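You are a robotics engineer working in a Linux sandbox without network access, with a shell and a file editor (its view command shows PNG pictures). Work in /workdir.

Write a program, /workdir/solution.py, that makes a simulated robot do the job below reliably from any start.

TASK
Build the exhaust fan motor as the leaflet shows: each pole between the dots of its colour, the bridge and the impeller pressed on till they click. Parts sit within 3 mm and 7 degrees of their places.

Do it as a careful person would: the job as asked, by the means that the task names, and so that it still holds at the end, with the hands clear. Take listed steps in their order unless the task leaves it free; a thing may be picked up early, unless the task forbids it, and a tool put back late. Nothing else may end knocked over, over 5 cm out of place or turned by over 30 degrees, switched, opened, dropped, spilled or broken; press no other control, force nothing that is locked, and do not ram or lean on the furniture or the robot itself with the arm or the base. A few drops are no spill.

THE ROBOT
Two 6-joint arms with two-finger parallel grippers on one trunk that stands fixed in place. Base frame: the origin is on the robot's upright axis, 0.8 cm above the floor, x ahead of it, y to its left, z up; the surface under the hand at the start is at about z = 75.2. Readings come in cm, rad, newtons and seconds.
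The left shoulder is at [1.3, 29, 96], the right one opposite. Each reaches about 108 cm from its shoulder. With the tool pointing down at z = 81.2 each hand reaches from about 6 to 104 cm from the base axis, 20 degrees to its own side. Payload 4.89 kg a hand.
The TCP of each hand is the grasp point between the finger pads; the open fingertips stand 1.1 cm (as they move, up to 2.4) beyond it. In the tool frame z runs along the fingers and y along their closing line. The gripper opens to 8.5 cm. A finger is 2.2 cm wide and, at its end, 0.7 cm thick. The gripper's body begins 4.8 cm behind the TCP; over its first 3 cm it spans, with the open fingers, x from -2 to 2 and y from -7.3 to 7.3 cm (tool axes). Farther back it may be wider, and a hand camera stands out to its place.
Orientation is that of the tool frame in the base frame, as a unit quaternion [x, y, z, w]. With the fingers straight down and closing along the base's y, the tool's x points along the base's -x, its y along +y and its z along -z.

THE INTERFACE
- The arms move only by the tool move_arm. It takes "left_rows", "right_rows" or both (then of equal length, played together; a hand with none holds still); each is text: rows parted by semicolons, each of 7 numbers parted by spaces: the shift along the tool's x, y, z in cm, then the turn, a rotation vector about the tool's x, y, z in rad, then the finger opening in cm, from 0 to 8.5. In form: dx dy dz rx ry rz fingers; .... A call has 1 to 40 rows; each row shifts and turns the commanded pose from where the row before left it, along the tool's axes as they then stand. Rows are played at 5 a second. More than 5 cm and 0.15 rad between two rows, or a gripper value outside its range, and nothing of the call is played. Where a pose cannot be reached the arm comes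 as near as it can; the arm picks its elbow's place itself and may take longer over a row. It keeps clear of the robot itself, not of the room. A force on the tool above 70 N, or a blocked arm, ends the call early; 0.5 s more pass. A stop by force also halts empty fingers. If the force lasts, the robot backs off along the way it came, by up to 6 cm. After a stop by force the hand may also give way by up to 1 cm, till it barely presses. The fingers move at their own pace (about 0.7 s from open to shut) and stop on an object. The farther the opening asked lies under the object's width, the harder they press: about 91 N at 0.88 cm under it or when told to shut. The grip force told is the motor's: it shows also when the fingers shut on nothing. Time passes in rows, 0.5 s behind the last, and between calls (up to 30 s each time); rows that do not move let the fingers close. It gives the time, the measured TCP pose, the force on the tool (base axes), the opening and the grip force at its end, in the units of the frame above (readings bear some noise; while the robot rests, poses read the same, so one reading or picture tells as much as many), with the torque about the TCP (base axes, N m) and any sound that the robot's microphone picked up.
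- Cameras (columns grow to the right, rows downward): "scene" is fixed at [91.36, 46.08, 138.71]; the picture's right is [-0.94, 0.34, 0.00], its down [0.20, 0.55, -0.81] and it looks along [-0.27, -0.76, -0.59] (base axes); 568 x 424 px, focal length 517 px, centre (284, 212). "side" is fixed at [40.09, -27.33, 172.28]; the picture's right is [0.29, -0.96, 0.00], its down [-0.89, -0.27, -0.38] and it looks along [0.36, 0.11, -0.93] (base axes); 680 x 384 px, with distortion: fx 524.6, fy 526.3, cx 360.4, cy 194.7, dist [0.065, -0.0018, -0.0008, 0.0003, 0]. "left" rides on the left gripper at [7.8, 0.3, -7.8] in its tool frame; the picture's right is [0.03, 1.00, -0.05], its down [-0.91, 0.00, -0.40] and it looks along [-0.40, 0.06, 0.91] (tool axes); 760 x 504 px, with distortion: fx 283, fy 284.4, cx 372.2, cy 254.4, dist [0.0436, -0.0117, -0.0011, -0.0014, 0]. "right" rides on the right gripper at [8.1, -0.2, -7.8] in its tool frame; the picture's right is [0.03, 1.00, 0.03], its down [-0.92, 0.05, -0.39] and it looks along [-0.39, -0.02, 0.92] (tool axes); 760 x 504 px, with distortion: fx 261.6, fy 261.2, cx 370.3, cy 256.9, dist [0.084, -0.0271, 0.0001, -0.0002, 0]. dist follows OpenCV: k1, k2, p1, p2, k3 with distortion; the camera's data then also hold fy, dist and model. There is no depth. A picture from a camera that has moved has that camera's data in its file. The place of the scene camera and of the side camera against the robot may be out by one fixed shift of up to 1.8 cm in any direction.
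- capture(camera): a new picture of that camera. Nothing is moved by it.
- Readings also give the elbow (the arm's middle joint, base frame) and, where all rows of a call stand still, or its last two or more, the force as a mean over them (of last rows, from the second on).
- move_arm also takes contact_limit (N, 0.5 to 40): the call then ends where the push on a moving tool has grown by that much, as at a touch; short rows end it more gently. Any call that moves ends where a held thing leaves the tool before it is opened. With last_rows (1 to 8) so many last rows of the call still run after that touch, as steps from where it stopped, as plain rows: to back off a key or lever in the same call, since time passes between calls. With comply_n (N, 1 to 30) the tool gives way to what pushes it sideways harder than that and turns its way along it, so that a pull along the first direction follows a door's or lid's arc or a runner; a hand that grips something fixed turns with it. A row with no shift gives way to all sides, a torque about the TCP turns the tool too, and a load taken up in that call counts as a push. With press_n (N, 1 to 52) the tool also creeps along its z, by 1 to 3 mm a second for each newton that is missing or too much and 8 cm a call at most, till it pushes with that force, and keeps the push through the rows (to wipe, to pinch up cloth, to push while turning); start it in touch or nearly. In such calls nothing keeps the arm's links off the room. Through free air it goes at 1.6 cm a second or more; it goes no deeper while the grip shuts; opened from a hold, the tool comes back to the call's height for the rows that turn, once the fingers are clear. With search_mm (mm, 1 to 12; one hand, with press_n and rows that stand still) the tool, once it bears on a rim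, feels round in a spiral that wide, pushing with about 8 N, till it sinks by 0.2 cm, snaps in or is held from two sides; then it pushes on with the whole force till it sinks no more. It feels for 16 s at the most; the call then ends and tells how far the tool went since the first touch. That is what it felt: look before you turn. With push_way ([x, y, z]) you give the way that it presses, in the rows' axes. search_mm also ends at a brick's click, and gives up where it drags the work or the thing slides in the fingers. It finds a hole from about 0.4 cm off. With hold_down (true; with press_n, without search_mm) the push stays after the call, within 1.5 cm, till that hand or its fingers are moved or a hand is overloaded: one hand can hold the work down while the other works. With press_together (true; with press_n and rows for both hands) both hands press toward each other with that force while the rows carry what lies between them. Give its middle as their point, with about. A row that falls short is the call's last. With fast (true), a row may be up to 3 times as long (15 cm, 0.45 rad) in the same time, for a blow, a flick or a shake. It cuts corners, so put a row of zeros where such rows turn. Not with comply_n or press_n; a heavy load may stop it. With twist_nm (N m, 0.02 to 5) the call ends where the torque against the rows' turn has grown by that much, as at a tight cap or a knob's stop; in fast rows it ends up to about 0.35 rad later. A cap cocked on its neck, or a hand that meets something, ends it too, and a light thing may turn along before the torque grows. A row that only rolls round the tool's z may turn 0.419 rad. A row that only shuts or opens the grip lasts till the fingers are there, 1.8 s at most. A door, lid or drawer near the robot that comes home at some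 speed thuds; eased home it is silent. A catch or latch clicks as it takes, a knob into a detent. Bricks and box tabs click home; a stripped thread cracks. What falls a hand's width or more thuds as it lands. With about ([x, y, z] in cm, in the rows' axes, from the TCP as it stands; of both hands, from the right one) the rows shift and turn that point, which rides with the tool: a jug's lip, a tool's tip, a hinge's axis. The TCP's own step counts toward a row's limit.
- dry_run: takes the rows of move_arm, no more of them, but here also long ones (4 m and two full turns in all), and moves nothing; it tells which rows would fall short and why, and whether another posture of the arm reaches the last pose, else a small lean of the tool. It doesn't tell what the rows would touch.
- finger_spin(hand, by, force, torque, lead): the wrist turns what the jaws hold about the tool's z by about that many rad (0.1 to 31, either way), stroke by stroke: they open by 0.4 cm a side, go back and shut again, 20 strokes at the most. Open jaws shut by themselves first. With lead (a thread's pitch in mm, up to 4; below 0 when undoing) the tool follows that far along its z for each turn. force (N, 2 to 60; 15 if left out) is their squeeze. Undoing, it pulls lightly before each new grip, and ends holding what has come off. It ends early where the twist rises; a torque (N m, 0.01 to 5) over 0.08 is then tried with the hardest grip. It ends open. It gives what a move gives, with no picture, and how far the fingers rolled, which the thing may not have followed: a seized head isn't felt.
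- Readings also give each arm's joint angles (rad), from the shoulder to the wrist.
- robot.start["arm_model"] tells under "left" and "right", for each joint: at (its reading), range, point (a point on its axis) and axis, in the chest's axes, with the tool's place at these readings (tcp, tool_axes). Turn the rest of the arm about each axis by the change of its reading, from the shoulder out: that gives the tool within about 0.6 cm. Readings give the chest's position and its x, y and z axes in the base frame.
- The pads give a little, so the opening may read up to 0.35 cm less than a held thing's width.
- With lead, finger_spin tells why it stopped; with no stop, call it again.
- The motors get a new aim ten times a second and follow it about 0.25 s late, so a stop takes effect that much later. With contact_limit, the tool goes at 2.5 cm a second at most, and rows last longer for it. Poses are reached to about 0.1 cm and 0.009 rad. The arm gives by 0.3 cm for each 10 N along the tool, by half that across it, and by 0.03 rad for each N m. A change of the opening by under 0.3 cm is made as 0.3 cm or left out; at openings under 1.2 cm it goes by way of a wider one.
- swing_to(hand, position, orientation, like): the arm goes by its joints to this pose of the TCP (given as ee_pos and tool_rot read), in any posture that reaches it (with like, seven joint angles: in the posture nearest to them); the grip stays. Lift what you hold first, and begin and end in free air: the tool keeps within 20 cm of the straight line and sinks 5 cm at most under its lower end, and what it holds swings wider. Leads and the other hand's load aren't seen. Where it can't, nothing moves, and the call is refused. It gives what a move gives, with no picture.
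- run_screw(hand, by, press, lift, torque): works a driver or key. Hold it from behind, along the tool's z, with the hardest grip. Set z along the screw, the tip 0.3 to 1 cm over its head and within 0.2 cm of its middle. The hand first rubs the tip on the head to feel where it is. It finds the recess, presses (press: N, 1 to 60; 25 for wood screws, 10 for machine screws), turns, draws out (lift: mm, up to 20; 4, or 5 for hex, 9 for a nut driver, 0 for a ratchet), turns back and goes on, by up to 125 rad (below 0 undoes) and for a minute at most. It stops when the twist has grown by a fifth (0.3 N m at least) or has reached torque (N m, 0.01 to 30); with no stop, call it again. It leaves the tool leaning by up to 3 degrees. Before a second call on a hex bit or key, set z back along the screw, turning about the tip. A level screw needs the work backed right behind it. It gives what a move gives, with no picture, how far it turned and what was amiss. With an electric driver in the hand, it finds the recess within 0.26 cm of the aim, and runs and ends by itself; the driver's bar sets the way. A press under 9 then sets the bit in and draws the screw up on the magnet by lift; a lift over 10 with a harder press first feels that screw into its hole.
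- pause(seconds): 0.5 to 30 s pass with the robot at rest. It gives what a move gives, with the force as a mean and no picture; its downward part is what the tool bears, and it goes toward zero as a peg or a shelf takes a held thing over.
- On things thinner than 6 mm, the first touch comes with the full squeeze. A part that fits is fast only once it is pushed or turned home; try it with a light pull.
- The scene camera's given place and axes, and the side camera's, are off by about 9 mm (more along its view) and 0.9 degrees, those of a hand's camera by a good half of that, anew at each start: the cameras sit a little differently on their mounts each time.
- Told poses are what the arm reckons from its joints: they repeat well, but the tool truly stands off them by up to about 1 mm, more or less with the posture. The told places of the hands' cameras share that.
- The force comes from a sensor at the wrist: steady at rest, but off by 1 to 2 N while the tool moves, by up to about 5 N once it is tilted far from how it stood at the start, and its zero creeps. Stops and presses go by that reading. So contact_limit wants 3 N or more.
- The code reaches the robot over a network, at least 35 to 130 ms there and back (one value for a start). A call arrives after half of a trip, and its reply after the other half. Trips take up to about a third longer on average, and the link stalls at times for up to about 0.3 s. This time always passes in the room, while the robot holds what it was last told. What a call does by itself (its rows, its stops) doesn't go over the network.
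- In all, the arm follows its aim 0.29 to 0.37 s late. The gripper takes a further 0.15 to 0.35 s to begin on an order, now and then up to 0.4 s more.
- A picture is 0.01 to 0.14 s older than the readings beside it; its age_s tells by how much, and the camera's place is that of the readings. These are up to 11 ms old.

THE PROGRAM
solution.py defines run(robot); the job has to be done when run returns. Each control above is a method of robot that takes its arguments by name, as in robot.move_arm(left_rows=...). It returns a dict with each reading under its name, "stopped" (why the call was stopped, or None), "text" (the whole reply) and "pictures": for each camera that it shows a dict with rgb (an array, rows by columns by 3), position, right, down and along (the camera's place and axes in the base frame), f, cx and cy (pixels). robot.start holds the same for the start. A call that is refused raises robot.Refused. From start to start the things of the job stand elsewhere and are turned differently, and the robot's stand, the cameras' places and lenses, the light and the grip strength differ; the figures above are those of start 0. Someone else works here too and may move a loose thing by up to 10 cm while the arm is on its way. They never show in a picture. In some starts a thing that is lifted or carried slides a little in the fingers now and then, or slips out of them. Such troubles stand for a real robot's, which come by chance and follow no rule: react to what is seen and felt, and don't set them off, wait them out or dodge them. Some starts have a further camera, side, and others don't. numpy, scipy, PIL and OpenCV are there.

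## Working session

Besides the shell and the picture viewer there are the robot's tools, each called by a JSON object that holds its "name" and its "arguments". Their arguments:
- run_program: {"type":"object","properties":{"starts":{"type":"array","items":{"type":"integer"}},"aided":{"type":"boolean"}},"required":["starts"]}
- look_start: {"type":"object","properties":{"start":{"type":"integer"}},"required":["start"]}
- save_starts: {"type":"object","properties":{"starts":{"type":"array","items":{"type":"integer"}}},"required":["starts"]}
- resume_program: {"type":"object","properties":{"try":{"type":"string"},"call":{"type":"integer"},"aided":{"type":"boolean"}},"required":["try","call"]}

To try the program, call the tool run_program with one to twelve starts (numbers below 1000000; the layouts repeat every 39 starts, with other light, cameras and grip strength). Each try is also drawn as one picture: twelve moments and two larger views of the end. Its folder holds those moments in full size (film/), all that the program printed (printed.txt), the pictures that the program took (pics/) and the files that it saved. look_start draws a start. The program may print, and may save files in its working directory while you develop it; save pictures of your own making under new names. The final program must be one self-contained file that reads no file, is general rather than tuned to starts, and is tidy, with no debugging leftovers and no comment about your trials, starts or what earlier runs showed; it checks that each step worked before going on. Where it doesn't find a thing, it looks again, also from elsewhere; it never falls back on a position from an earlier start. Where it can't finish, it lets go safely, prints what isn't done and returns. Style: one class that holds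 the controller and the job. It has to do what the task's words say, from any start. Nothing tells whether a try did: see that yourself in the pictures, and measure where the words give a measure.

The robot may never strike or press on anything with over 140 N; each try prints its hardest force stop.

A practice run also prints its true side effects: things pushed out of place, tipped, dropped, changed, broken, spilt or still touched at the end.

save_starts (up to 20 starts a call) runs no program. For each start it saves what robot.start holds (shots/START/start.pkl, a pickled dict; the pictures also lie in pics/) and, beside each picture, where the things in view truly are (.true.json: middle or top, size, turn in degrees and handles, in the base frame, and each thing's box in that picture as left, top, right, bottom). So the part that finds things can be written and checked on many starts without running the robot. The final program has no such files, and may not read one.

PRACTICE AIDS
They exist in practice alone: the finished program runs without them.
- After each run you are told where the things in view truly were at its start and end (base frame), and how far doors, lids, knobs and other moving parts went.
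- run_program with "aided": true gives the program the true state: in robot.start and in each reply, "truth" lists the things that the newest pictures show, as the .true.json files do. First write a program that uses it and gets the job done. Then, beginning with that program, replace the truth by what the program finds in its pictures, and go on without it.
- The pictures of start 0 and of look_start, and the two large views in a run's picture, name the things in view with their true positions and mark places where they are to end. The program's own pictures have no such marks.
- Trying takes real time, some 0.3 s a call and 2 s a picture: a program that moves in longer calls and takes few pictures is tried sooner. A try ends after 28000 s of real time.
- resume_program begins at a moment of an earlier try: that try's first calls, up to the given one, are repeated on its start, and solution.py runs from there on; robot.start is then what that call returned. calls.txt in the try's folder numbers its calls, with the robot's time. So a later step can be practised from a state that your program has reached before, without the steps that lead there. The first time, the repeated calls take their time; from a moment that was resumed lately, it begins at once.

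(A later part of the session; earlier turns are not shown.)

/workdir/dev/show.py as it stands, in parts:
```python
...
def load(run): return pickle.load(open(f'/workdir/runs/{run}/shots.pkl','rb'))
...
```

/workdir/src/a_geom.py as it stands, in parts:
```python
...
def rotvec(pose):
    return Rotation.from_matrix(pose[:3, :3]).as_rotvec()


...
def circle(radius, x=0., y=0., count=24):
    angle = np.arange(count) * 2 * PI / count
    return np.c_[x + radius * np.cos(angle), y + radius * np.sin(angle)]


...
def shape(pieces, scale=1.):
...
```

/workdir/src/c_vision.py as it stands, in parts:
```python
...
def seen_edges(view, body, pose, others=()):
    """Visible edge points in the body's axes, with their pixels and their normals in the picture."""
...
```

```bash
cd /workdir && cat z_exp.py 2>/dev/null || cat src/z_exp.py; cat mk.sh; cat summ.py; ls dev runs runs/005_start4 | head -150
```

```text
import pickle, time
np.set_printoptions(precision=3, suppress=True, linewidth=200)
def six(T): return np.r_[T[:3,3],rotvec(T)].round(3)
NAMES={'red wound pole':'red pole','blue wound pole':'blue pole','fibre separator':'separator','cage rotor':'rotor','bearing bridge':'bridge','green impeller':'impeller'}
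class Dev(MotorBuilder):
    n=0; tag=''
    def play(s,poses,**o):
        r=super().play(poses,**o); s.n+=1; st=s.state
        extra=[l for l in st['text'].split('\n') if not l.startswith(('left','right_','right joints','chest','clock','truth'))]
        if o or r or extra: print(f'  #{s.n}',o,'at',st['right_ee_pos'],'F',st['right_ft_force'],'M',st['right_moment'],'g',st['right_grip_width'],st['right_grip_force'],str(extra)[:330].replace('the force on the tool changed by as much as was asked; the commanded pose now lies on the row\'s line, as far along as the tool got','CONTACT'))
        return r
    def snap(s):
        v=super().snap(); s.n+=1; v.n=s.n
        d={k:x for k,x in vars(v).items() if k not in('image','maps')}; d['image']=v.image.astype(np.uint8); d['tag']=s.tag
        pickle.dump(d,open(f'v{s.n:04d}.pkl','wb')); return v
def run(robot):
    s=Dev(robot)
    robot.move_arm(left_rows=';'.join(['2 4 -1 0 0 0 8.5']*5)); s.n+=1
    views=s.calibrate()
    print('mount',six(s.mount),'frame',six(s.frame),s.scale,s.slot_colours)
    for t in robot.start['truth']:
        if t['name'] in NAMES:
            k=s.kinds[NAMES[t['name']]]; T=shift(*t['centre'][:2],s.station[2,3])@turn(Z*np.radians(t['yaw']))
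            if 'pole' in k.name: T=T@shift(-.43,0,0)
            if k.name=='rotor': T=T@shift(0,0,-.9*s.scale)
            if k.name=='bridge': T=T@shift(0,0,.8*s.scale)@turn(Z*PI/2)
            if k.name=='impeller': T=T@shift(-.2,0,0)
            s.parts.append(Record(kind=k,pose=T,seat=None))
    order=['blue pole','red pole','separator','rotor','bridge','impeller']
    for part in sorted(s.parts,key=lambda p:order.index(p.kind.name)):
        k=part.kind; print('=====',k.name,s.n); c=moved(part.pose,k.balance)
        s.tag=k.name
        s.opening=6.
        vs=[s.look(c,15,-.7,.1),s.look(c,15,.7,.1)]
        P,sh=fit(vs,k.body,part.pose,[.3,.3,.03,.003,.003,.05],others=s.bodies(part)); print('fit',six(inverse(part.pose)@P),sh); part.pose=P
        if sh<.3: continue
        t=time.time(); g=s.choose_grip(part,s.seat_goals(k)); print('plan',time.time()-t)
        if g is None: print('no grip'); continue
        print('grip',g.cost,g.way.axis,g.opening,six(inverse(part.pose)@g.tool@inverse(DOWN)),g.goal.seat)
        s.opening=g.opening
        up=moved(part.pose,k.body.corners)[:,2].max()+1-s.lowest(g.tool)
        s.travel(shift(up*g.out)@g.tool); v=s.snap()
        P,sh=fit([v],k.body,part.pose,[.1,.1,.02,.003,.003,.02],others=s.bodies(part)); print('refit',six(inverse(part.pose)@P),sh)
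        tool=P@inverse(part.pose)@g.tool; part.pose=P
        s.feel(tool,.5)
        s.fingers(g.way.width-g.way.squeeze,2)
        print('closed',s.state['right_grip_width'],s.state['right_grip_force'],g.way.width,s.state['right_ft_force'])
        v=s.snap(); P,sh=fit([v],k.body,part.pose,[.1,.1,.02,.02,.02,.03],others=s.bodies(part)); print('gripped',six(inverse(part.pose)@P),sh)
        part.hold=inverse(v.tool)@P; s.load=part; print('hold',six(inverse(part.hold)@inverse(DOWN)))
        s.move(shift(1.5*g.out)@s.aim,step=.6)
        s.travel(shift(Z*(k.entry+.8))@s.frame@g.goal.local@inverse(part.hold)); v=s.snap()
        print('carried',s.state['right_grip_width'],s.state['right_grip_force'],s.state['right_ft_force'])
        for sp in([.3,.1,.3,.03,.1,.03],[.1,.05,.02,.02,.02,.02]):
            P,sh=fit([v],k.body,v.tool@part.hold,sp,others=s.bodies(part),basis=v.tool@shift(0,0,1.8)); print('inhand',six(inverse(v.tool@part.hold)@P),sh)
        part.hold=inverse(v.tool)@P
        F,sh=fit([v],s.frame_body,s.frame,[.1,.1,.05,.002,.002,.005],others=s.bodies(part)[1:]+[(k.body,P)]); print('frame',six(inverse(s.frame)@F),sh)
        seat=F@g.goal.local
        def err(): return six(inverse(seat)@s.tool()@part.hold)
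        s.move(shift(Z*(k.entry+.3))@seat@inverse(part.hold)); print('hover',err())
        end=shift(-.3*Z)@seat@inverse(part.hold)
        s.feel(end,.15); print('down',err())
        if err()[2]>.5:
            s.play([s.aim]*2,press_n=10,search_mm=3,push_way=list(-s.aim[2,:3])); print('searched',err())
        if k.clicks:
            for f in(15,30,50):
                s.play([s.aim]*6,press_n=f,push_way=list(-s.aim[2,:3])); print('pressed',err())
        part.pose=s.tool()@part.hold
        s.fingers(g.way.width+.5); s.load=None; part.seat=g.goal.seat
        s.move(shift(6*Z)@s.aim,step=1.5); v=s.snap()
        P,sh=fit([v],k.body,part.pose,[.2,.2,.2,.05,.05,.05],others=s.bodies(part)); print('seated',six(inverse(seat)@P),sh); part.pose=P
    s.travel(shift(55,-25,100)@DOWN)
#!/bin/bash
cd /workdir/src; cat a_geom.py b_parts.py c_vision.py d_job.py "$@" > ../solution.py; python3 -m py_compile ../solution.py
import json,glob,pickle,numpy as np
def truth(s):
    T={}
    for f in glob.glob(f'shots/{s}/pics/*.true.json'):
        for t in json.load(open(f))['things']:
            T[(t['name'],tuple(t.get('centre',t.get('top'))))]=t
    return list(T.values())
if __name__=='__main__':
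  for s in range(40):
    T=truth(s)
    o=f'{s:2d} '
    for n in ['motor frame','bearing bridge','cage rotor','green impeller']:
        for t in T:
            if t['name']==n: o+=f"{n.split()[1][:3]} {t['centre']} {t['size'][0] if n!='cage rotor' else t['size'][2]} y{t['yaw']:.0f} t{t['tilt']} | "
    o+=str([t['tilt'] for t in T if 'pole' in t['name'] or 'separ' in t['name']])
    print(o)
dev:
base.py
c0.npy
cal0.py
m1.py
m2.py
meas.py
ortho.py
show.py

runs:
003_start0
004_start0
005_start4

runs/005_start4:
calls.txt
film
film.png
pics
printed.txt
solution.py
v0002.pkl
v0004.pkl
v0006.pkl
v0008.pkl
v0010.pkl
v0012.pkl
v0014.pkl
v0016.pkl
v0018.pkl
v0020.pkl
v0024.pkl
v0027.pkl
v0032.pkl
v0034.pkl
v0036.pkl
v0038.pkl
v0042.pkl
v0045.pkl
v0050.pkl
v0052.pkl
v0054.pkl
v0056.pkl
v0060.pkl
v0063.pkl
v0068.pkl
v0070.pkl
v0072.pkl
v0074.pkl
v0078.pkl
v0081.pkl
v0086.pkl
v0088.pkl
v0090.pkl
v0092.pkl
v0096.pkl
v0099.pkl
v0104.pkl
v0106.pkl
v0108.pkl
v0110.pkl
v0114.pkl
v0117.pkl
v0122.pkl
v0124.pkl
v0126.pkl
v0128.pkl
v0130.pkl
v0132.pkl
v0136.pkl
v0139.pkl
v0144.pkl
v0146.pkl
v0148.pkl
v0150.pkl
v0154.pkl
v0157.pkl
v0162.pkl
v0164.pkl
v0166.pkl
v0168.pkl
v0172.pkl
v0175.pkl
v0183.pkl
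v0185.pkl
v0187.pkl
v0189.pkl
v0193.pkl
v0196.pkl
v0205.pkl
```

```bash
cd /workdir && cat src/a_geom.py src/b_parts.py
```

```text
"""Builds the exhaust fan motor with the right arm and its hand camera.

Lengths are in cm, angles in rad and poses are 4 x 4 matrices. The parts are
drawn at their nominal size; the kit's true scale is measured on the frame.
"""
from types import SimpleNamespace as Record

import cv2
import numpy as np
from scipy import ndimage
from scipy.optimize import least_squares
from scipy.spatial import ConvexHull
from scipy.spatial.transform import Rotation

PI = np.pi
X, Y, Z = np.eye(3)


# ------------------------------------------------------------------ poses

def shift(*xyz):
    pose = np.eye(4)
    pose[:3, 3] = np.ravel(xyz)
    return pose


def turn(rotvec):
    pose = np.eye(4)
    pose[:3, :3] = cv2.Rodrigues(np.array(rotvec, float))[0]
    return pose


def nudge(six):
    return shift(six[:3]) @ turn(six[3:6])


def inverse(pose):
    back = np.eye(4)
    back[:3, :3] = pose[:3, :3].T
    back[:3, 3] = -pose[:3, :3].T @ pose[:3, 3]
    return back


def rotvec(pose):
    return Rotation.from_matrix(pose[:3, :3]).as_rotvec()


def moved(pose, points):
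    return np.asarray(points) @ pose[:3, :3].T + pose[:3, 3]


def norm(vectors):
    return np.linalg.norm(vectors, axis=-1)


def unit(vectors):
    return vectors / np.maximum(norm(vectors), 1e-9)[..., None]


def axes(y, z, origin=(0, 0, 0)):
    """The pose with this z axis and a y axis as near to y as may be."""
    z = unit(np.array(z, float))
    x = unit(np.cross(y, z))
    pose = shift(origin)
    pose[:3, :3] = np.c_[x, np.cross(z, x), z]
    return pose


def between(start, end, share):
    pose = start @ turn(share * rotvec(inverse(start) @ end))
    pose[:3, 3] = start[:3, 3] + share * (end[:3, 3] - start[:3, 3])
    return pose


def grid(*ranges):
    return np.stack(np.meshgrid(*ranges, indexing='ij'), -1).reshape(-1, len(ranges))


DOWN = axes(Y, -Z)


# ----------------------------------------------------------------- shapes

def rectangle(x0, x1, y0, y1):
    return np.array([[x0, y0], [x1, y0], [x1, y1], [x0, y1]], float)


def circle(radius, x=0., y=0., count=24):
    angle = np.arange(count) * 2 * PI / count
    return np.c_[x + radius * np.cos(angle), y + radius * np.sin(angle)]


def level(outline, z):
    return np.c_[outline, np.full(len(outline), z)]


def line(corners, closed=False, pitch=.2):
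    """Edge points along a chain of corners, each with its tangent."""
    corners = np.array(corners, float)
    ends = np.roll(corners, -1, 0) if closed else corners[1:]
    rows = []
    for a, b in zip(corners, ends):
        count = max(1, round(norm(b - a) / pitch))
        rows += [np.r_[a + (b - a) * (i + .5) / count, unit(b - a)] for i in range(count)]
    return [('edges', np.array(rows))]


def ring(radius, z, x=0., y=0., pitch=.2):
    count = max(12, round(2 * PI * radius / pitch))
    return line(level(circle(radius / np.cos(PI / count), x, y, count), z), True, 9.)


def solid(corners, colour=None, pitch=.45):
    """A convex body: its corners, and points with normals all over its skin."""
    hull = ConvexHull(corners)
    triangles = corners[hull.simplices]
    area = norm(np.cross(triangles[:, 1] - triangles[:, 0], triangles[:, 2] - triangles[:, 0])) / 2
    count = int(area.sum() / pitch ** 2) + 1
    face = np.searchsorted(np.cumsum(area), (np.arange(count) + .5) / count * area.sum())
    a, b = (np.arange(count)[:, None] * [.7549, .5698] % 1).T
    share = np.c_[1 - a ** .5, a ** .5 * (1 - b), a ** .5 * b]
    skin = np.c_[np.einsum('nk,nkd->nd', share, triangles[face]), hull.equations[face, :3]]
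    return [('solid', corners), ('skin', skin)] + ([(colour, skin)] if colour else [])


def prism(outline, z0, z1, colour=None, pitch=.45):
    return solid(np.r_[level(outline, z0), level(outline, z1)], colour, pitch)


def wire(outline, z0, z1, pitch=.2):
    pieces = line(level(outline, z0), True, pitch) + line(level(outline, z1), True, pitch)
    for x, y in outline:
        pieces += line([[x, y, z0], [x, y, z1]], False, pitch)
    return pieces


def block(outline, z0, z1, colour=None, pitch=.2):
    return prism(outline, z0, z1, colour) + wire(outline, z0, z1, pitch)


def rod(radius, z0, z1, x=0., y=0., colour=None):
    """An upright cylinder; its two flanks are edges that depend on the view."""
    heights = np.arange(z0 + .1, z1, .2)
    flanks = np.array([[x, y, z, radius] for z in heights])
    return prism(circle(radius, x, y, 16), z0, z1, colour) + [('flanks', flanks)]


def put(pose, pieces):
    return [(kind, np.c_[moved(pose, rows[:, :3]), rows[:, 3:] @ pose[:3, :3].T if rows.shape[1] == 6 else rows[:, 3:]])
            for kind, rows in pieces]


def shape(pieces, scale=1.):
    def gather(wanted, width):
        rows = np.vstack([np.zeros((0, width))] + [rows for kind, rows in pieces if kind == wanted])
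        rows[:, :3 if width == 6 else 4] *= scale
        return rows

    solids = []
    for corners in (rows * scale for kind, rows in pieces if kind == 'solid'):
        middle = (corners.min(0) + corners.max(0)) / 2
        planes = np.unique(ConvexHull(corners).equations.round(5) + 0., axis=0)
        solids.append(Record(planes=planes, middle=middle, radius=norm(corners - middle).max()))
    colours = {kind for kind, _ in pieces} - {'edges', 'flanks', 'solid', 'skin'}
    return Record(edges=gather('edges', 6), flanks=gather('flanks', 4), solids=solids, corners=gather('solid', 3),
                  skin=gather('skin', 6)[:, :3], paint={colour: gather(colour, 6) for colour in sorted(colours)})


def hidden(body, points, eye, slack=.02):
    """Which points the body hides from the eye; all in the body's own axes."""
    result = np.zeros(len(points), bool)
    rays = unit(points - eye)
    for piece in body.solids:
        reach = piece.middle - eye
        near = np.flatnonzero(reach @ reach - (rays @ reach) ** 2 < (piece.radius - 2 * min(slack, 0)) ** 2)
        if len(near):
            normals = piece.planes[:, :3]
            rate = (eye - points[near]) @ normals.T + 1e-12
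            cut = -(points[near] @ normals.T + piece.planes[:, 3] + slack) / rate
            enter = np.where(rate < 0, cut, 0).max(1)
            leave = np.where(rate > 0, cut, 1).min(1)
            result[near[enter < leave]] = True
    return result


def gap(body, points, far=3.):
    """How near the points come to the body (below 0: inside it), up to far."""
    least = far
    for piece in body.solids:
        near = points[norm(points - piece.middle) < piece.radius + max(least, 0)]
        if len(near):
            least = min(least, (near @ piece.planes[:, :3].T + piece.planes[:, 3]).max(1).min())
    return least


def outline(body, eye):
    """The body's edge points, with tangents, that an eye in its own axes sees."""
    middle, radius = body.flanks[:, :3], body.flanks[:, 3:]
    toward = (eye - middle) * [1, 1, 0]
    lean = np.minimum(radius / np.maximum(norm(toward), 1e-6)[:, None], 1.)
    toward = unit(toward)
    across = np.cross(Z, toward) * np.sqrt(1 - lean ** 2)
    upright = np.tile(Z, (len(middle), 1))
    edges = np.vstack([body.edges] + [np.c_[middle + radius * (toward * lean + side * across), upright] for side in (1, -1)])
    return edges[~hidden(body, edges[:, :3], eye)]


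# ------------------------------------------------- the kit and the station
# The station's axes: origin under the frame's middle on the board's top, x toward the leaflet, y to the left.

RIM, FLOOR, POST_TOP, POST_OFFSET, BOARD_THICKNESS = 4., 1.2, 6.6, 7.8, .9
SLOTS = [turn(Z * (PI / 4 + k * PI / 2)) for k in range(4)]
POCKETS = [turn(Z * k * PI / 2) for k in range(4)]
DOTS = np.vstack([moved(slot, [[5.7, -2.2, RIM], [5.7, 2.2, RIM]]) for slot in SLOTS])
BOARD = rectangle(-9.2, 15.8, -25, 25)
WALL = -28.5


def frame_pieces():
    side = line(level([[4.8, -4.8], [4.8, -.55], [5.95, -.97], [5.95, .97], [4.8, .55], [4.8, 4.8]], RIM), pitch=.25)
    side += line(level([[6.6, -5.6], [6.6, 5.6], [5.6, 6.6]], RIM), pitch=.4) + prism(rectangle(5.95, 6.6, -2, 2), FLOOR, RIM)
    half = np.array([[4.8, .55], [6.6, 1.2], [6.6, 5.6], [6.1, 6.1], [4.8, 4.8]])
    for sign in (1, -1):
        side += ring(.505, RIM + .01, 5.7, sign * 2.2) + prism(half * [1, sign], FLOOR, RIM, pitch=.6)
    collar = rectangle(3.25, 6.15, -.55, .55)
    pocket = line(level(rectangle(3.55, 5.85, -.24, .24), 2.4), True, .4) + line(level(collar, 2.4), True, .4)
    pocket += prism(collar, FLOOR, 2.4)
    pieces = ring(1.16, 1.85) + ring(9., 1., pitch=.6) + prism(circle(8.9), 0, FLOOR - .15, pitch=.7) + prism(circle(1.15), 1, 1.85)
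    for slot, place in zip(SLOTS, POCKETS):
        pieces += put(slot, side) + put(place, pocket)
    for y in (-POST_OFFSET, POST_OFFSET):
        pieces += rod(.6, RIM, POST_TOP, 0, y) + ring(.6, POST_TOP, 0, y) + rod(.3, POST_TOP, 7.5, 0, y)
    return pieces


def pole_pieces(colour):
    pieces = block(np.array([[.89, -.43], [2.2, -.9], [2.2, .9], [.89, .43]]), .5, 2.8, 'steel')
    across = np.linspace(-1.38, 1.38, 8)
    shoe = np.r_[[[-.89, -1.38]], np.c_[np.sqrt(2.35 ** 2 - across ** 2) - 3.7, across], [[-.89, 1.38]]]
    pieces += line(level(shoe, .5)) + line(level(shoe, 2.8))
    coil = np.r_[grid([-.6, .6], [-1.33, 1.33], [.5, 3.55]), grid([-.6, .6], [-1., 1.], [.15, 3.88])]
    pieces += solid(coil, 'copper')
    for sign in (1, -1):
        pieces += block(rectangle(sign * .71, sign * .89, -1.49, 1.49), 0, 4, colour)
        pieces += line([[-1.8, sign * 1.38, .5], [-1.8, sign * 1.38, 2.8]])
        pieces += prism(np.array([[-.89, 0], [-1.25, 0], [-1.77, 1.38], [-.89, 1.38]]) * [1, sign], .5, 2.8, 'steel')
        for x in (-.12, .12):
            pieces += line([[x, sign * 1.42, .7], [x, sign * 1.42, 3.3]], pitch=.3)
            pieces += line([[x, -.9, 2 + sign * 1.96], [x, .9, 2 + sign * 1.96]], pitch=.3)
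    return pieces


def separator_pieces():
    return block(rectangle(-1.1, 1.1, -.19, .19), 0, 5, 'cream', .15)


def rotor_pieces():
    pieces = rod(.5, 0, 1.3) + rod(2.19, 1.35, 3.35, colour='steel') + rod(.495, 3.35, 7.85) + rod(.345, 7.85, 9.7)
    return pieces + ring(.5, 0) + ring(2.19, 1.35) + ring(2.17, 3.35) + ring(.5, 3.4) + ring(.5, 7.85) + ring(.3, 9.72)


def bridge_pieces():
    pieces = wire(rectangle(-1.29, 1.29, -8.8, 8.8), 0, .58, .25) + rod(1.24, .58, 1.55, colour='brass')
    for y in (-8.8, -4.4, 0, 4.4):
        pieces += prism(rectangle(-1.29, 1.29, max(y - .1, -8.8), y + 4.4), 0, .58, 'slate')
    pieces += ring(1.24, .58) + ring(1.24, 1.55) + ring(.55, 1.57) + ring(.55, 0)
    for y, z in grid([-POST_OFFSET, POST_OFFSET], [0, .58]):
        pieces += ring(.35, z, 0, y, .12)
    return pieces


def impeller_pieces():
    edge = np.array([[1.7, .66, .73], [2.6, 1.28, .69], [3.6, 1.96, .63], [4.5, 2.21, .55],
                     [5.15, 2.04, .45], [5.76, 1.68, .35], [5.98, .8, .17]])
    upper, lower = edge + .9 * Z, edge * [1, -1, -1] + .9 * Z
    blade = line(np.r_[upper, lower[::-1]], pitch=.3)
    for span in (slice(0, 2), slice(1, 4), slice(3, 7)):
        sheet = np.r_[upper[span], lower[span]]
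        blade += solid(np.r_[sheet + .02 * Z, sheet - .02 * Z], 'green', .55)
    pieces = rod(1.7, 0, 2.76, colour='green') + ring(1.7, 0) + ring(1.71, 1.86) + ring(1.7, 2.76)
    for k in range(5):
        pieces += put(turn(Z * k * 2 * PI / 5), blade)
    return pieces


def grip(axis, width, spots, face, cost=0., squeeze=.55):
    """A way to hold a part: the closing line, spots for the pads' ends and the face that the pads should cover."""
    return Record(axis=np.array(axis, float), width=width, spots=np.array(spots, float), face=face, cost=cost, squeeze=squeeze)


def make_kinds(scale):
    """The parts. A seat is a pose in the frame; entry is how far above it the part first meets the work."""
    def span(low, high):
        return np.linspace(low, high, round((high - low) / .1) + 1)

    def spokes(count):
        return [[np.cos(angle), np.sin(angle), 0] for angle in np.arange(count) * PI / count]

    def kind(name, pieces, balance, folds, seats, entry, grips, round_seat=False, clicks=False):
        for hold in grips:
            hold.width, hold.spots, hold.face = hold.width * scale, hold.spots * scale, hold.face * scale
        return Record(name=name, body=shape(pieces, scale), balance=np.array(balance) * scale, folds=folds, grips=grips,
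                      seats=[way @ shift(np.array(place) * scale) for way, place in seats], entry=entry * scale,
                      round_seat=round_seat, clicks=clicks)

    middle = np.eye(4)
    kinds = [kind(f'{colour} pole', pole_pieces(colour), [.1, 0, 1.9], 1, [(slot, [3.7, 0, FLOOR]) for slot in SLOTS], 2.3,
                  [grip(X, 1.8, [[0, 0, 3.]], grid([0], span(-1.5, 1.5), span(2.9, 4))),
                   grip(Y, 3., [[0, 0, 2.9], [0, 0, 2.], [0, 0, 1.1]], grid(span(-.9, .9), [0], span(0, 4)), .2),
                   grip(X, 3.55, [[.42, 0, 1.6]], grid([0], span(-.9, .9), span(.5, 2.8)), 3.)])
             for colour in ('red', 'blue')]
    kinds.append(kind('separator', separator_pieces(), [0, 0, 2.5], 2, [(pocket, [4.7, 0, FLOOR]) for pocket in POCKETS], 1.2,
                      [grip(Y, .4, [[0, 0, 3.9]], grid(span(-1.1, 1.1), [0], span(2, 5))),
                       grip(X, 2.2, [[0, 0, 3.9], [0, 0, 4.5]], grid([0], span(-.2, .2), span(2, 5)), 1.5, .3)]))
    kinds.append(kind('rotor', rotor_pieces(), [0, 0, 2.7], 0, [(middle, [0, 0, .6])], 2.1,
                      [grip(axis, 1., [[0, 0, 5.4]], grid([0], [0], span(3.5, 7.8)), 0, .9) for axis in spokes(6)], True))
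    kinds.append(kind('bridge', bridge_pieces(), [0, 0, .4], 2, [(middle, [0, 0, POST_TOP])], 3.8,
                      [grip(X, 2.6, [[0, 0, -.1]], grid([0], span(-2, 2), span(0, .6)), 0, .9),
                       grip(Y, 2.5, [[0, 0, .75]], grid([0], [0], span(.6, 1.6)), 3., .9)], False, True))
    kinds.append(kind('impeller', impeller_pieces(), [0, 0, 1.2], 5, [(middle, [0, 0, 8.5])], 1.9,
                      [grip(axis, 3.4, [[0, 0, 1.8]], grid([0], [0], span(0, 2.8)), 0, .7) for axis in spokes(12)], True, True))
    return {each.name: each for each in kinds}


def holder_pieces():
    """The wooden holders on the board."""
    pieces = prism(circle(2.2, -4.8, -15.5), 0, 1.4)
    for y in (12., 15.4, 18.8, 22.2):
        pieces += prism(rectangle(11, 14, y - .6, y + .6), 0, 1.4)
    for y in (-6.8, 2.8):
        pieces += prism(rectangle(12.1, 15.1, y - .4, y + .4), 0, .8)
    return pieces


def room_shape(scale):
    """Board, bench, wall, leaflet and the space taken by the neighbouring machine."""
    leaflet = np.r_[grid([17.7, 60], [-26, 18], [-1]), grid([36.5, 60], [-26, 18], [30])]
    boxes = [(BOARD * scale, -20, 0), (rectangle(-45, 60, -40, 90), -20, -BOARD_THICKNESS * scale),
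             (rectangle(-90, 60, -60, WALL), -20, 120), (rectangle(-8, 60, 28.5, 90), -20, 4),
             (rectangle(-2, 60, 34.5, 90), -20, 16)]
    return shape([('solid', leaflet)] + [('solid', np.r_[level(plan, z0), level(plan, z1)]) for plan, z0, z1 in boxes])


def fingertip(opening):
    """How far the fingertips stand beyond the TCP."""
    return float(np.interp(opening, [0, 1.5, 3, 5, 7, 8.5], [2.35, 2.35, 2.28, 2.05, 1.6, 1.08]))


def hand_shape(opening):
    tip, half = fingertip(opening), opening / 2
    pieces = [np.r_[level(circle(4.2, count=12), -30), level(circle(4.2, count=12), -7.5)], grid([-2, 2], [-4, 4], [-8, -4.8]),
              grid([6.8, 11.2], [-2, 2], [-11.5, -8.6]), grid([-6.5, -3], [-2.5, 2.5], [-13.5, -8])]
    for sign in (1, -1):
        link = np.r_[grid([-2, 2], [half + .2, half + 3.2], [tip - 4.2, tip - 6]), grid([-2, 2], [1, half / 2 + 5.3], [-8])]
        finger = [grid([-1.1, 1.1], [half, half + .75], [tip - 3.8, tip]),
                  grid([-.9, .9], [half + .3, half + 1.35], [tip - 4.5, tip - .9]), link]
        pieces += [corners * [1, sign, 1] for corners in finger]
    return shape([('solid', corners.astype(float)) for corners in pieces])
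```

```bash
cd /workdir && cat dev/base.py dev/show.py dev/meas.py; cut -c1-260 runs/005_start4/printed.txt | head -150
```

```text
import numpy as np, cv2, pickle, time
from scipy.spatial.transform import Rotation as Rot
DOWN=np.diag([-1.,1.,-1.])
def Rz(a): return Rot.from_rotvec([0,0,a]).as_matrix()
def Ry(a): return Rot.from_rotvec([0,a,0]).as_matrix()
def Rx(a): return Rot.from_rotvec([a,0,0]).as_matrix()
class A:
    def __init__(s,robot):
        s.r=robot; s.last=robot.start; s.g=s.last['right_grip_width']; s.n=0; s.shots=[]
        s.g=min(8.5,s.g)
    def pose(s,h='right'):
        return np.array(s.last[h+'_ee_pos']),Rot.from_quat(s.last[h+'_tool_rot']).as_matrix()
    def rows(s,p,R,g,step=4.,p0=None,R0=None):
        if p0 is None: p0,R0=s.pose()
        rv=Rot.from_matrix(R0.T@R).as_rotvec(); d=np.array(p)-p0
        n=max(1,int(np.ceil(max(np.linalg.norm(d)/step,np.linalg.norm(rv)/0.14))))
        out=[]; Rc=R0
        for i in range(n):
            out.append(np.r_[Rc.T@d/n,rv/n,g]); Rc=Rc@Rot.from_rotvec(rv/n).as_matrix()
        return out
    def play(s,rows,**k):
        for i in range(0,len(rows),40):
            s.last=s.r.move_arm(right_rows=';'.join(' '.join(f'{v:.5f}' for v in r) for r in rows[i:i+40]),**k)
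        return s.last
    def go(s,p,R=None,g=None,step=4.,still=1,**k):
        if R is None: R=s.pose()[1]
        if g is not None: s.g=g
        s.play(s.rows(p,R,s.g,step)+[np.r_[np.zeros(6),s.g]]*still,**k)
        p1,R1=s.pose()
        print('go',np.round(p,2),'err',np.round(p1-p,2),np.round(Rot.from_matrix(R1@R.T).as_rotvec(),4),s.last['stopped'],s.last['right_ft_force'],s.last['right_grip_width'],s.last['right_grip_force'],s.last['clock'])
        return s.last
    def shot(s,name,cam='right'):
        r=s.r.capture(camera=cam)
        d=dict(r['pictures'][cam]); d['truth']=r.get('truth'); d['tcp']=s.pose(); d['name']=name; d['g']=s.last['right_grip_width']
        s.shots.append(d); pickle.dump(s.shots,open('shots.pkl','wb'))
        return r
import pickle,cv2,sys,numpy as np
def load(run): return pickle.load(open(f'/workdir/runs/{run}/shots.pkl','rb'))
if __name__=='__main__':
    S=load(sys.argv[1])
    for d in S:
        im=cv2.resize(d['rgb'][::-1,::-1,::-1],None,fx=2,fy=2,interpolation=cv2.INTER_CUBIC)
        cv2.imwrite(f'/workdir/pics/{d["name"]}.png',im)
import sys; sys.path.insert(0,'/workdir/dev')
from show import load
exec(open('/workdir/src/a_geom.py').read()+open('/workdir/src/c_vision.py').read())
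c0=np.load('/workdir/dev/c0.npy'); SC=c0[10]/5.7
S={d['name']:d for d in load('003_start0')+load('004_start0')}
def fing(g):
    p=[]
    for s in(1,-1): p+=prism(rectangle(-1.2,1.2,*sorted([s*(g/2-.1),s*(g/2+1.6)])),-3,1.2 if g>8 else 2.5)+prism(rectangle(-2.1,2.1,*sorted([s*(g/2-1),s*8])),-9,-2.3)
    return shape(p+prism(rectangle(-3.8,3.8,-6,6),-14,-5.5))
V={}
for n,d in S.items():
    v=make_view(d); v.pose=v.told@nudge(c0[:6]); T=shift(d['tcp'][0]); T[:3,:3]=d['tcp'][1]; v.tool=T
    v.screens=[(fing(d['g']),inverse(v.told)@T)]; V[n]=v
def draw(v,items,zoom=4,pad=15,others=(),size=None):
    px=np.vstack([seen_edges(v,b,p,others)[1] for b,p in items])
    if not len(px): return np.zeros((10,10,3),np.uint8)
    lo=np.maximum(px.min(0)-pad,0).astype(int); hi=(px.max(0)+pad).astype(int)
    im=v.image[lo[1]:hi[1],lo[0]:hi[0],::-1].astype(np.uint8)
    if size: zoom=size/max(im.shape[:2])
    im=cv2.resize(im,None,fx=zoom,fy=zoom,interpolation=cv2.INTER_CUBIC)
    for q in (px-lo+.5)*zoom-.5: cv2.circle(im,(int(round(q[0])),int(round(q[1]))),1,(0,255,0),-1)
    return im
def sheet(ims,cols,fn='/workdir/pics/m.png'):
    h=max(i.shape[0] for i in ims); w=max(i.shape[1] for i in ims)
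    ims=[np.pad(i,((0,h-i.shape[0]),(0,w-i.shape[1]),(0,0))) for i in ims]
    while len(ims)%cols: ims.append(ims[0]*0)
    cv2.imwrite(fn,np.vstack([np.hstack(ims[i:i+cols]) for i in range(0,len(ims),cols)]))
def shapefit(mk,par,insts,spread=(.3,.3,.3,.003,.003,.05),reaches=(3,3,2,2,1.5,1.5),sc=SC):
    names=list(par); x=np.array([par[n] for n in names],float); poses=[p for p,_ in insts]
    for reach in reaches:
        b=shape(mk(Record(**dict(zip(names,x)))),sc)
        bs=[shape(mk(Record(**dict(zip(names,x+1e-5*e)))),sc) for e in np.eye(len(x))]
        J=[];r=[];W=[]
        for k,(_,vs) in enumerate(insts):
            for n in vs:
                v=V[n]; m=match_edges(v,b,poses[k],reach)
                if len(m.points)<3: continue
                r0=misfit(v,m,poses[k]); j=np.zeros((len(r0),len(x)+6*len(insts)))
                from scipy.spatial import cKDTree
                for i,bb in enumerate(bs):
                    b2=Record(**vars(bb)); b2.solids=[]
                    e=outline(b2,moved(inverse(poses[k]),v.pose[:3,3]))[:,:3]; dd,ii=cKDTree(e).query(m.points)
                    m2=Record(**vars(m)); m2.points=np.where(dd[:,None]<1e-3,e[ii],m.points); j[:,i]=(misfit(v,m2,poses[k])-r0)/1e-5
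                for i in range(6): j[:,len(x)+6*k+i]=(misfit(v,m,poses[k]@nudge(1e-5*np.eye(6)[i]))-r0)/1e-5
                J.append(j);r.append(r0);W.append(m.weight)
        J=np.vstack(J);r=np.concatenate(r);W=np.concatenate(W)
        d=solve(lambda d:r+J@d,np.zeros(J.shape[1]),W,np.r_[np.full(len(x),.1),np.tile(spread,len(insts))],.6*reach)
        x+=d[:len(x)]; poses=[p@nudge(d[len(x)+6*k:][:6]) for k,p in enumerate(poses)]
    print({n:round(float(v),3) for n,v in zip(names,x)},'med',np.median(np.abs(r)).round(2),len(r))
    for p in poses: print('  ',p[:3,3].round(3),np.degrees(rotvec(p)).round(2))
    return shape(mk(Record(**dict(zip(names,x)))),sc),poses
mount [ 0.212  0.094 -0.382 -0.002 -0.002  0.002] frame [ 69.962 -35.336  76.793   0.     -0.      0.107] 0.9970827639254028 ['blue', 'red', 'blue', 'red']
===== blue pole 14
fit [ 0.078 -0.049 -0.014 -0.     0.     0.008] 0.70009077
plan 0.29189014434814453
grip 1.0609268318388265 [1. 0. 0.] 2.994748975065725 [-0.    -0.     5.577  0.     0.    -1.571] 0
refit [-0.047  0.02  -0.001 -0.     0.    -0.004] 0.69456285
  #21 {'contact_limit': 5.0} at [74.42, -13.23, 82.42] F [0.0, 0.3, 0.2] M [-0.03, -0.01, 0.01] g 3.05 0.1 []
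closed 1.85 25.0 1.794748975065725 [-0.1, 0.2, 0.1]
gripped [-0.002  0.013 -0.002 -0.004  0.003 -0.02 ] 0.6458054
hold [ 0.054 -0.124  5.531  0.005 -0.001 -1.548]
carried 1.85 25.1 [-0.1, 0.4, -0.6]
inhand [ 0.002 -0.073 -0.078 -0.018  0.002  0.006] 0.7769813
inhand [-0.003 -0.018 -0.001 -0.004  0.002  0.003] 0.7190809
frame [ 0.017  0.057 -0.072  0.    -0.    -0.   ] 0.8220285
hover [-0.003 -0.093  2.639 -0.004  0.003 -0.003]
  #29 {'contact_limit': 5.0} at [72.53, -32.44, 83.54] F [-0.1, -0.1, 0.7] M [0.01, -0.03, -0.01] g 1.85 24.3 ["stopped in row 20 (right hand): CONTACT"]
down [ 0.066 -0.101  0.089 -0.004  0.003 -0.003]
seated [ 0.053 -0.115  0.053 -0.01   0.002  0.008] 0.8241814
===== blue pole 32
fit [-0.045  0.03  -0.014  0.    -0.    -0.005] 0.70973957
plan 0.24515151977539062
grip 1.0899180085324451 [1. 0. 0.] 2.994748975065725 [ 0.     0.001  5.577 -0.     0.     1.571] 2
refit [ 0.057 -0.018 -0.002  0.    -0.    -0.001] 0.6716027
  #39 {'contact_limit': 5.0} at [60.38, -15.28, 82.45] F [0.0, 0.0, 0.3] M [-0.01, 0.0, 0.01] g 2.95 0.1 []
closed 1.85 24.7 1.794748975065725 [0.0, -0.1, 0.5]
gripped [ 0.008  0.017 -0.001  0.002  0.003 -0.01 ] 0.57612896
hold [-0.03  -0.047  5.679 -0.001  0.005  1.582]
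carried 1.85 25.1 [0.0, 0.5, -0.8]
inhand [-0.002  0.088 -0.035  0.027  0.002 -0.001] 0.66391265
inhand [-0.     0.035  0.     0.003  0.001 -0.001] 0.6405471
frame [-0.101 -0.098 -0.076 -0.     0.     0.   ] 0.83301485
hover [0.013 0.03  2.557 0.    0.007 0.001]
  #47 {'contact_limit': 5.0} at [67.55, -38.28, 83.7] F [0.1, 0.2, 0.7] M [-0.03, -0.02, 0.0] g 1.85 24.9 ["stopped in row 20 (right hand): CONTACT"]
down [-0.022  0.05   0.107  0.003  0.006  0.001]
seated [ 0.021  0.011  0.034  0.013 -0.001  0.005] 0.8668663
===== red pole 50
fit [-0.077  0.011 -0.008  0.    -0.    -0.007] 0.71213186
plan 0.30777716636657715
grip 1.1479987255784299 [1. 0. 0.] 2.994748975065725 [-0.     0.     5.577 -0.     0.     1.571] 3
refit [ 0.068  0.01  -0.     0.    -0.    -0.001] 0.5625728
  #57 {'contact_limit': 5.0} at [62.03, -22.72, 82.41] F [0.1, 0.2, 0.3] M [-0.01, 0.0, 0.0] g 2.95 0.1 []
closed 1.85 24.9 1.794748975065725 [0.3, 0.4, 0.2]
gripped [-0.028  0.014  0.002  0.002 -0.013 -0.007] 0.60811985
hold [ 0.005 -0.016  5.636  0.008  0.019  1.576]
carried 1.85 24.3 [-0.1, -0.1, -0.7]
inhand [ 0.011  0.111 -0.11   0.052 -0.004 -0.007] 0.7018591
inhand [ 0.011  0.007 -0.     0.003 -0.004 -0.005] 0.60871255
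frame [ 0.101 -0.099 -0.078 -0.    -0.     0.   ] 0.85653913
hover [-0.059  0.018  2.561  0.001  0.001 -0.002]
  #65 {'contact_limit': 5.0} at [72.9, -37.69, 83.65] F [0.0, 0.1, 0.6] M [-0.01, -0.04, 0.0] g 1.85 24.7 ["stopped in row 20 (right hand): CONTACT"]
down [-0.088  0.021  0.101  0.001  0.001 -0.005]
seated [-0.051  0.036  0.076  0.014 -0.011  0.006] 0.7934492
===== red pole 68
fit [ 0.057  0.035 -0.013 -0.     0.001  0.005] 0.7556804
plan 0.2555363178253174
grip 1.089375532307107 [1. 0. 0.] 2.994748975065725 [ 0.    -0.001  5.577  0.     0.    -1.571] 1
refit [-0.066  0.044 -0.002 -0.     0.    -0.002] 0.6196871
  #75 {'contact_limit': 5.0} at [73.34, -19.64, 82.34] F [0.0, -0.1, 0.0] M [0.02, -0.01, 0.01] g 2.95 0.0 []
closed 1.85 24.8 1.794748975065725 [-0.1, -0.1, -0.1]
gripped [-0.03   0.013 -0.002 -0.004  0.005 -0.006] 0.6491101
hold [ 0.018  0.14   5.574  0.016  0.001 -1.555]
carried 1.85 24.7 [0.1, 0.1, -0.9]
inhand [ 0.007 -0.132 -0.084 -0.031 -0.003 -0.004] 0.6759708
inhand [-0.001 -0.032 -0.    -0.003 -0.002 -0.005] 0.6441052
frame [-0.067  0.018 -0.066  0.     0.     0.   ] 0.87278503
hover [ 0.124  0.045  2.591 -0.    -0.005  0.   ]
  #83 {'contact_limit': 5.0} at [66.87, -33.11, 83.59] F [0.6, 0.0, 0.1] M [-0.01, -0.11, -0.01] g 1.85 24.8 ["stopped in row 20 (right hand): CONTACT"]
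down [ 0.057  0.041  0.09   0.004 -0.005  0.006]
seated [ 0.032  0.065  0.081 -0.003  0.01   0.006] 0.7372376
===== separator 86
fit [ 0.085 -0.1   -0.013  0.    -0.     0.01 ] 0.69935167
plan 0.10387873649597168
grip 1.047431825728417 [0. 1. 0.] 1.598833105570161 [0.    0.    6.239 0.    0.    3.142] 1
refit [ 0.074  0.01  -0.002 -0.001  0.     0.001] 0.69984233
  #93 {'contact_limit': 5.0} at [79.66, -11.5, 82.99] F [0.0, 0.2, -0.1] M [-0.03, -0.01, 0.02] g 1.56 0.2 []
closed 0.41 38.2 0.39883310557016116 [0.0, 0.0, -0.3]
gripped [-0.018  0.018  0.    -0.019  0.005 -0.008] 0.7756991
hold [ 0.073 -0.102  6.222  0.008  0.032 -3.134]
carried 0.41 38.0 [-0.1, -0.2, 0.1]
inhand [ 0.307  0.068  0.012  0.012 -0.052  0.001] 0.88176423
inhand [ 0.021  0.065  0.001  0.012 -0.003  0.001] 0.7465447
frame [-0.053  0.161 -0.051 -0.     0.     0.   ] 0.6805553
hover [-0.043  0.063  1.45  -0.002 -0.003 -0.003]
  #101 {'contact_limit': 5.0} at [69.41, -30.44, 84.21] F [0.1, 0.0, -0.1] M [0.01, -0.02, 0.01] g 0.41 38.2 ["stopped in row 12 (right hand): CONTACT"]
down [ 0.027  0.056  0.05  -0.002 -0.003 -0.003]
seated [ 0.047  0.09   0.084  0.001 -0.011 -0.01 ] 0.96938777
===== separator 104
fit [ 0.061 -0.059 -0.015  0.     0.     0.02 ] 0.5593889
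plan 0.4423692226409912
grip 2.1917397338039364 [0. 1. 0.] 0.9988331055701611 [-0.    -0.     6.739  0.     0.    -3.142] 0
refit [ 0.018  0.022 -0.    -0.    -0.     0.002] 0.7173717
  #111 {'contact_limit': 5.0} at [80.14, -15.02, 83.46] F [-0.2, 0.1, -0.3] M [-0.02, -0.04, 0.01] g 0.96 0.0 []
closed 0.41 38.0 0.39883310557016116 [0.4, 0.1, -0.6]
gripped [ 0.051  0.018 -0.001 -0.012  0.003 -0.003] 0.8172764
hold [ 0.015 -0.089  6.687  0.002  0.018 -3.138]
carried 0.41 37.4 [-0.2, 0.4, -0.6]
inhand [ 0.028  0.018  0.066  0.002  0.006 -0.005] 0.85055447
inhand [ 0.003  0.016  0.     0.001  0.002 -0.002] 0.84211445
frame [ 0.093 -0.033 -0.088 -0.    -0.     0.001] 0.7757866
hover [ 0.008  0.03   1.482  0.002  0.004 -0.001]
  #119 {'contact_limit': 5.0} at [74.67, -34.75, 84.67] F [0.0, -0.1, 0.5] M [0.02, -0.04, 0.01] g 0.41 38.0 ["stopped in row 12 (right hand): CONTACT"]
down [ 0.005  0.001  0.082  0.002  0.004 -0.001]
seated [-0.003 -0.122  0.091 -0.024  0.004  0.008] 0.57387644
===== separator 122
fit [-0.067  0.051  0.006  0.001  0.002 -0.049] 0.2407145
===== separator 126
fit [ 0.082 -0.05  -0.016  0.    -0.     0.01 ] 0.6807409
plan 0.10115599632263184
grip 1.1895092518049504 [0. 1. 0.] 1.598833105570161 [0.    0.    6.239 0.    0.    3.142] 3
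refit [-0.004  0.037  0.    -0.001 -0.     0.001] 0.7496811
  #133 {'contact_limit': 5.0} at [80.95, -22.41, 83.04] F [0.1, -0.1, -0.3] M [0.0, 0.0, 0.02] g 1.63 0.0 []
closed 0.41 37.9 0.39883310557016116 [-0.3, 0.0, -0.2]
gripped [ 0.037  0.015 -0.001 -0.015  0.004  0.   ] 0.7775672
hold [ 0.017 -0.095  6.241  0.013  0.018 -3.136]
carried 0.41 38.5 [0.0, 0.2, -0.2]
inhand [ 0.031  0.032  0.061  0.005  0.005 -0.002] 0.9042635
inhand [ 0.005  0.031  0.001  0.005  0.001 -0.001] 0.90422237
frame [-0.019 -0.089 -0.086 -0.     0.     0.001] 0.8191949
hover [ 0.033  0.1    1.447  0.009 -0.001  0.002]
  #141 {'contact_limit': 5.0} at [70.56, -40.04, 84.22] F [0.0, -0.1, -0.3] M [0.02, -0.03, 0.02] g 0.41 38.4 ["stopped in row 12 (right hand): CONTACT"]
down [ 0.037  0.039  0.077  0.009 -0.001  0.002]
seated [ 0.037  0.086  0.104  0.045 -0.003 -0.   ] 0.9289312
===== rotor 144
fit [-0.086  0.012 -0.004  0.    -0.     0.   ] 0.5174738
plan 0.14057135581970215
grip 0.9473561467947527 [-0.866  0.5    0.   ] 2.197082763925403 [ 0.     0.001  7.734 -0.     0.     1.047] 0
refit [ 0.053 -0.041 -0.001  0.     0.     0.   ] 0.5708265
  #151 {'contact_limit': 5.0} at [56.25, -42.58, 83.55] F [-0.1, 0.1, -0.5] M [-0.02, -0.03, 0.02] g 2.16 0.0 []
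closed 1.01 41.5 0.9970827639254028 [0.3, 0.1, -0.3]
gripped [-0.002 -0.04  -0.003  0.007  0.003  0.   ] 0.5860117
hold [ 0.037  0.083  7.669 -0.005  0.003  1.052]
carried 1.01 41.5 [-0.2, -0.1, -3.3]
inhand [ 0.042  0.016 -0.136 -0.005  0.002  0.   ] 0.7466753
inhand [ 0.031 -0.023 -0.001 -0.002 -0.002  0.   ] 0.68971926
frame [-0.017 -0.045 -0.043 -0.    -0.     0.001] 0.85986954
hover [-0.025 -0.03   2.301  0.007 -0.002  0.   ]
  #159 {'contact_limit': 5.0} at [69.99, -35.35, 85.03] F [0.0, 0.1, -3.7] M [-0.01, -0.02, 0.02] g 1.01 41.8 ["stopped in row 18 (right hand): CONTACT"]
down [ 0.003  0.     0.011  0.005 -0.004  0.   ]
seated [ 0.044  0.057 -0.033 -0.002  0.001  0.   ] 0.68015796
===== bridge 162
fit [-0.002  0.077 -0.015  0.    -0.     0.002] 0.79308397
plan 0.07268524169921875
grip 1.1956293502619972 [1. 0. 0.] 3.792415186206047 [ 0.     0.     2.199 -0.    -0.    -1.571] 0
refit [-0.042  0.03  -0.007 -0.     0.    -0.001] 0.61195093
  #169 {'contact_limit': 5.0} at [83.9, -35.8, 79.76] F [-0.4, 0.1, -0.3] M [-0.01, -0.06, -0.01] g 3.79 0.1 []
closed 2.64 38.7 2.5924151862060474 [-0.3, -0.3, -0.4]
gripped [-0.119 -0.012 -0.008 -0.02   0.002 -0.004] 0.550072
hold [ 0.055 -0.016  2.218  0.014  0.019 -1.567]
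carried 2.64 38.9 [-0.6, 0.2, -1.9]
inhand [ 0.001  0.004 -0.194  0.002 -0.002  0.   ] 0.73687
```

View /workdir/runs/005_start4/film.png

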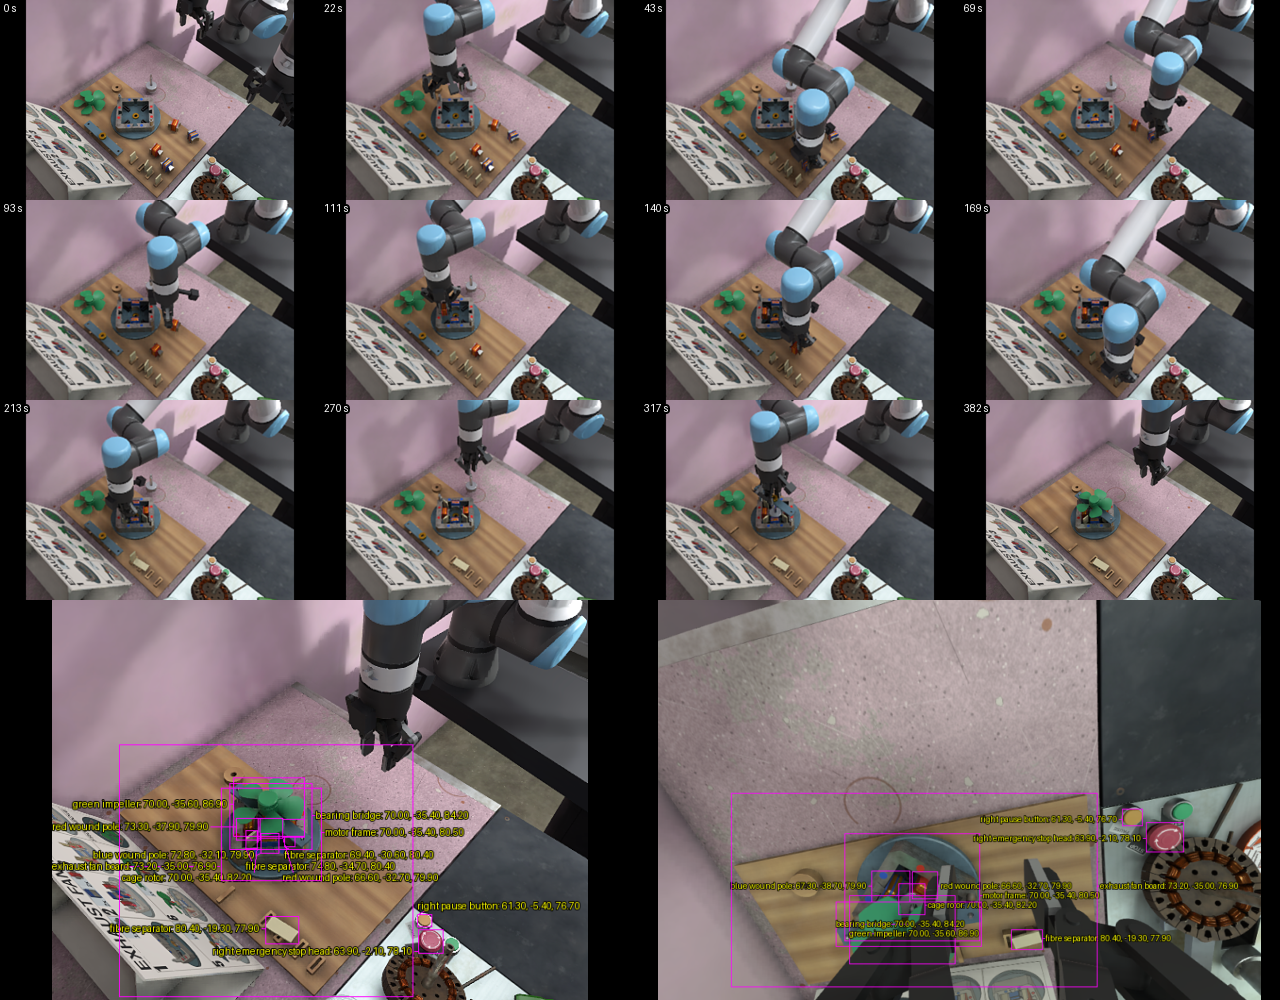

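```bash
cd /workdir && cat > dev/lib.py <<'EOF'
import pickle,glob,json,time,sys,os
exec(''.join(open(f'/workdir/src/{n}.py').read() for n in('a_geom','b_parts','c_vision','d_job')))
np.set_printoptions(precision=3, suppress=True, linewidth=200)
def six(T): return np.r_[T[:3,3],rotvec(T)].round(3)
def lv(run,n):
    d=pickle.load(open(glob.glob(f'/workdir/runs/{run:03d}_*/v{n:04d}.pkl')[0],'rb')); v=Record(**d); v.image=v.image.astype(np.float32); v.maps={}; return v
def nums(run): return sorted(int(f[-8:-4]) for f in glob.glob(f'/workdir/runs/{run:03d}_*/v*.pkl'))
def bgr(v): return v.image[...,::-1].astype(np.uint8)
def draw(v,items,zoom=4,pad=15,others=(),size=None):
    px=np.vstack([seen_edges(v,b,p,others)[1] for b,p in items])
    if not len(px): return np.zeros((10,10,3),np.uint8)
    lo=np.maximum(px.min(0)-pad,0).astype(int); hi=(px.max(0)+pad).astype(int)
    im=v.image[lo[1]:hi[1],lo[0]:hi[0],::-1].astype(np.uint8)
    if size: zoom=size/max(im.shape[:2])
    im=cv2.resize(im,None,fx=zoom,fy=zoom,interpolation=cv2.INTER_CUBIC)
    for q in (px-lo+.5)*zoom-.5: cv2.circle(im,(int(round(q[0])),int(round(q[1]))),1 if zoom>2.5 else 0,(0,255,0),-1)
    return im
def sheet(ims,cols,fn='/workdir/pics/m.png'):
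    h=max(i.shape[0] for i in ims); w=max(i.shape[1] for i in ims)
    ims=[np.pad(i,((0,h-i.shape[0]),(0,w-i.shape[1]),(0,0))) for i in ims]
    while len(ims)%cols: ims.append(ims[0]*0)
    cv2.imwrite(fn,np.vstack([np.hstack(ims[i:i+cols]) for i in range(0,len(ims),cols)]))
def label(im,t):
    im=np.ascontiguousarray(im); cv2.putText(im,str(t),(4,16),0,.55,(0,0,0),3); cv2.putText(im,str(t),(4,16),0,.55,(0,255,255),1); return im
EOF
cat > dev/vs.py <<'EOF'
from lib import *
run=int(sys.argv[1]); ns=[int(a) for a in sys.argv[2:]]
sheet([label(bgr(lv(run,n))[::-1,::-1],n) for n in ns],2)
EOF
cd dev && python3 vs.py 5 106 108 110 114 117 124; sed -n 100,120p ../runs/005_start4/calls.txt | cut -c1-200
```

```text
100 179.6 s move_arm
101 182.8 s move_arm
102 184.6 s move_arm
103 186.5 s move_arm
104 186.7 s capture
105 190.4 s move_arm
106 190.6 s capture
107 194.5 s move_arm
108 194.7 s capture
109 197.8 s move_arm
110 197.9 s capture
111 199.5 s move_arm
112 201.6 s move_arm
113 203.4 s move_arm
114 203.5 s capture
115 205.1 s move_arm
116 208.1 s move_arm
117 208.2 s capture
118 209.4 s move_arm
119 212.7 s move_arm
120 214.4 s move_arm
```

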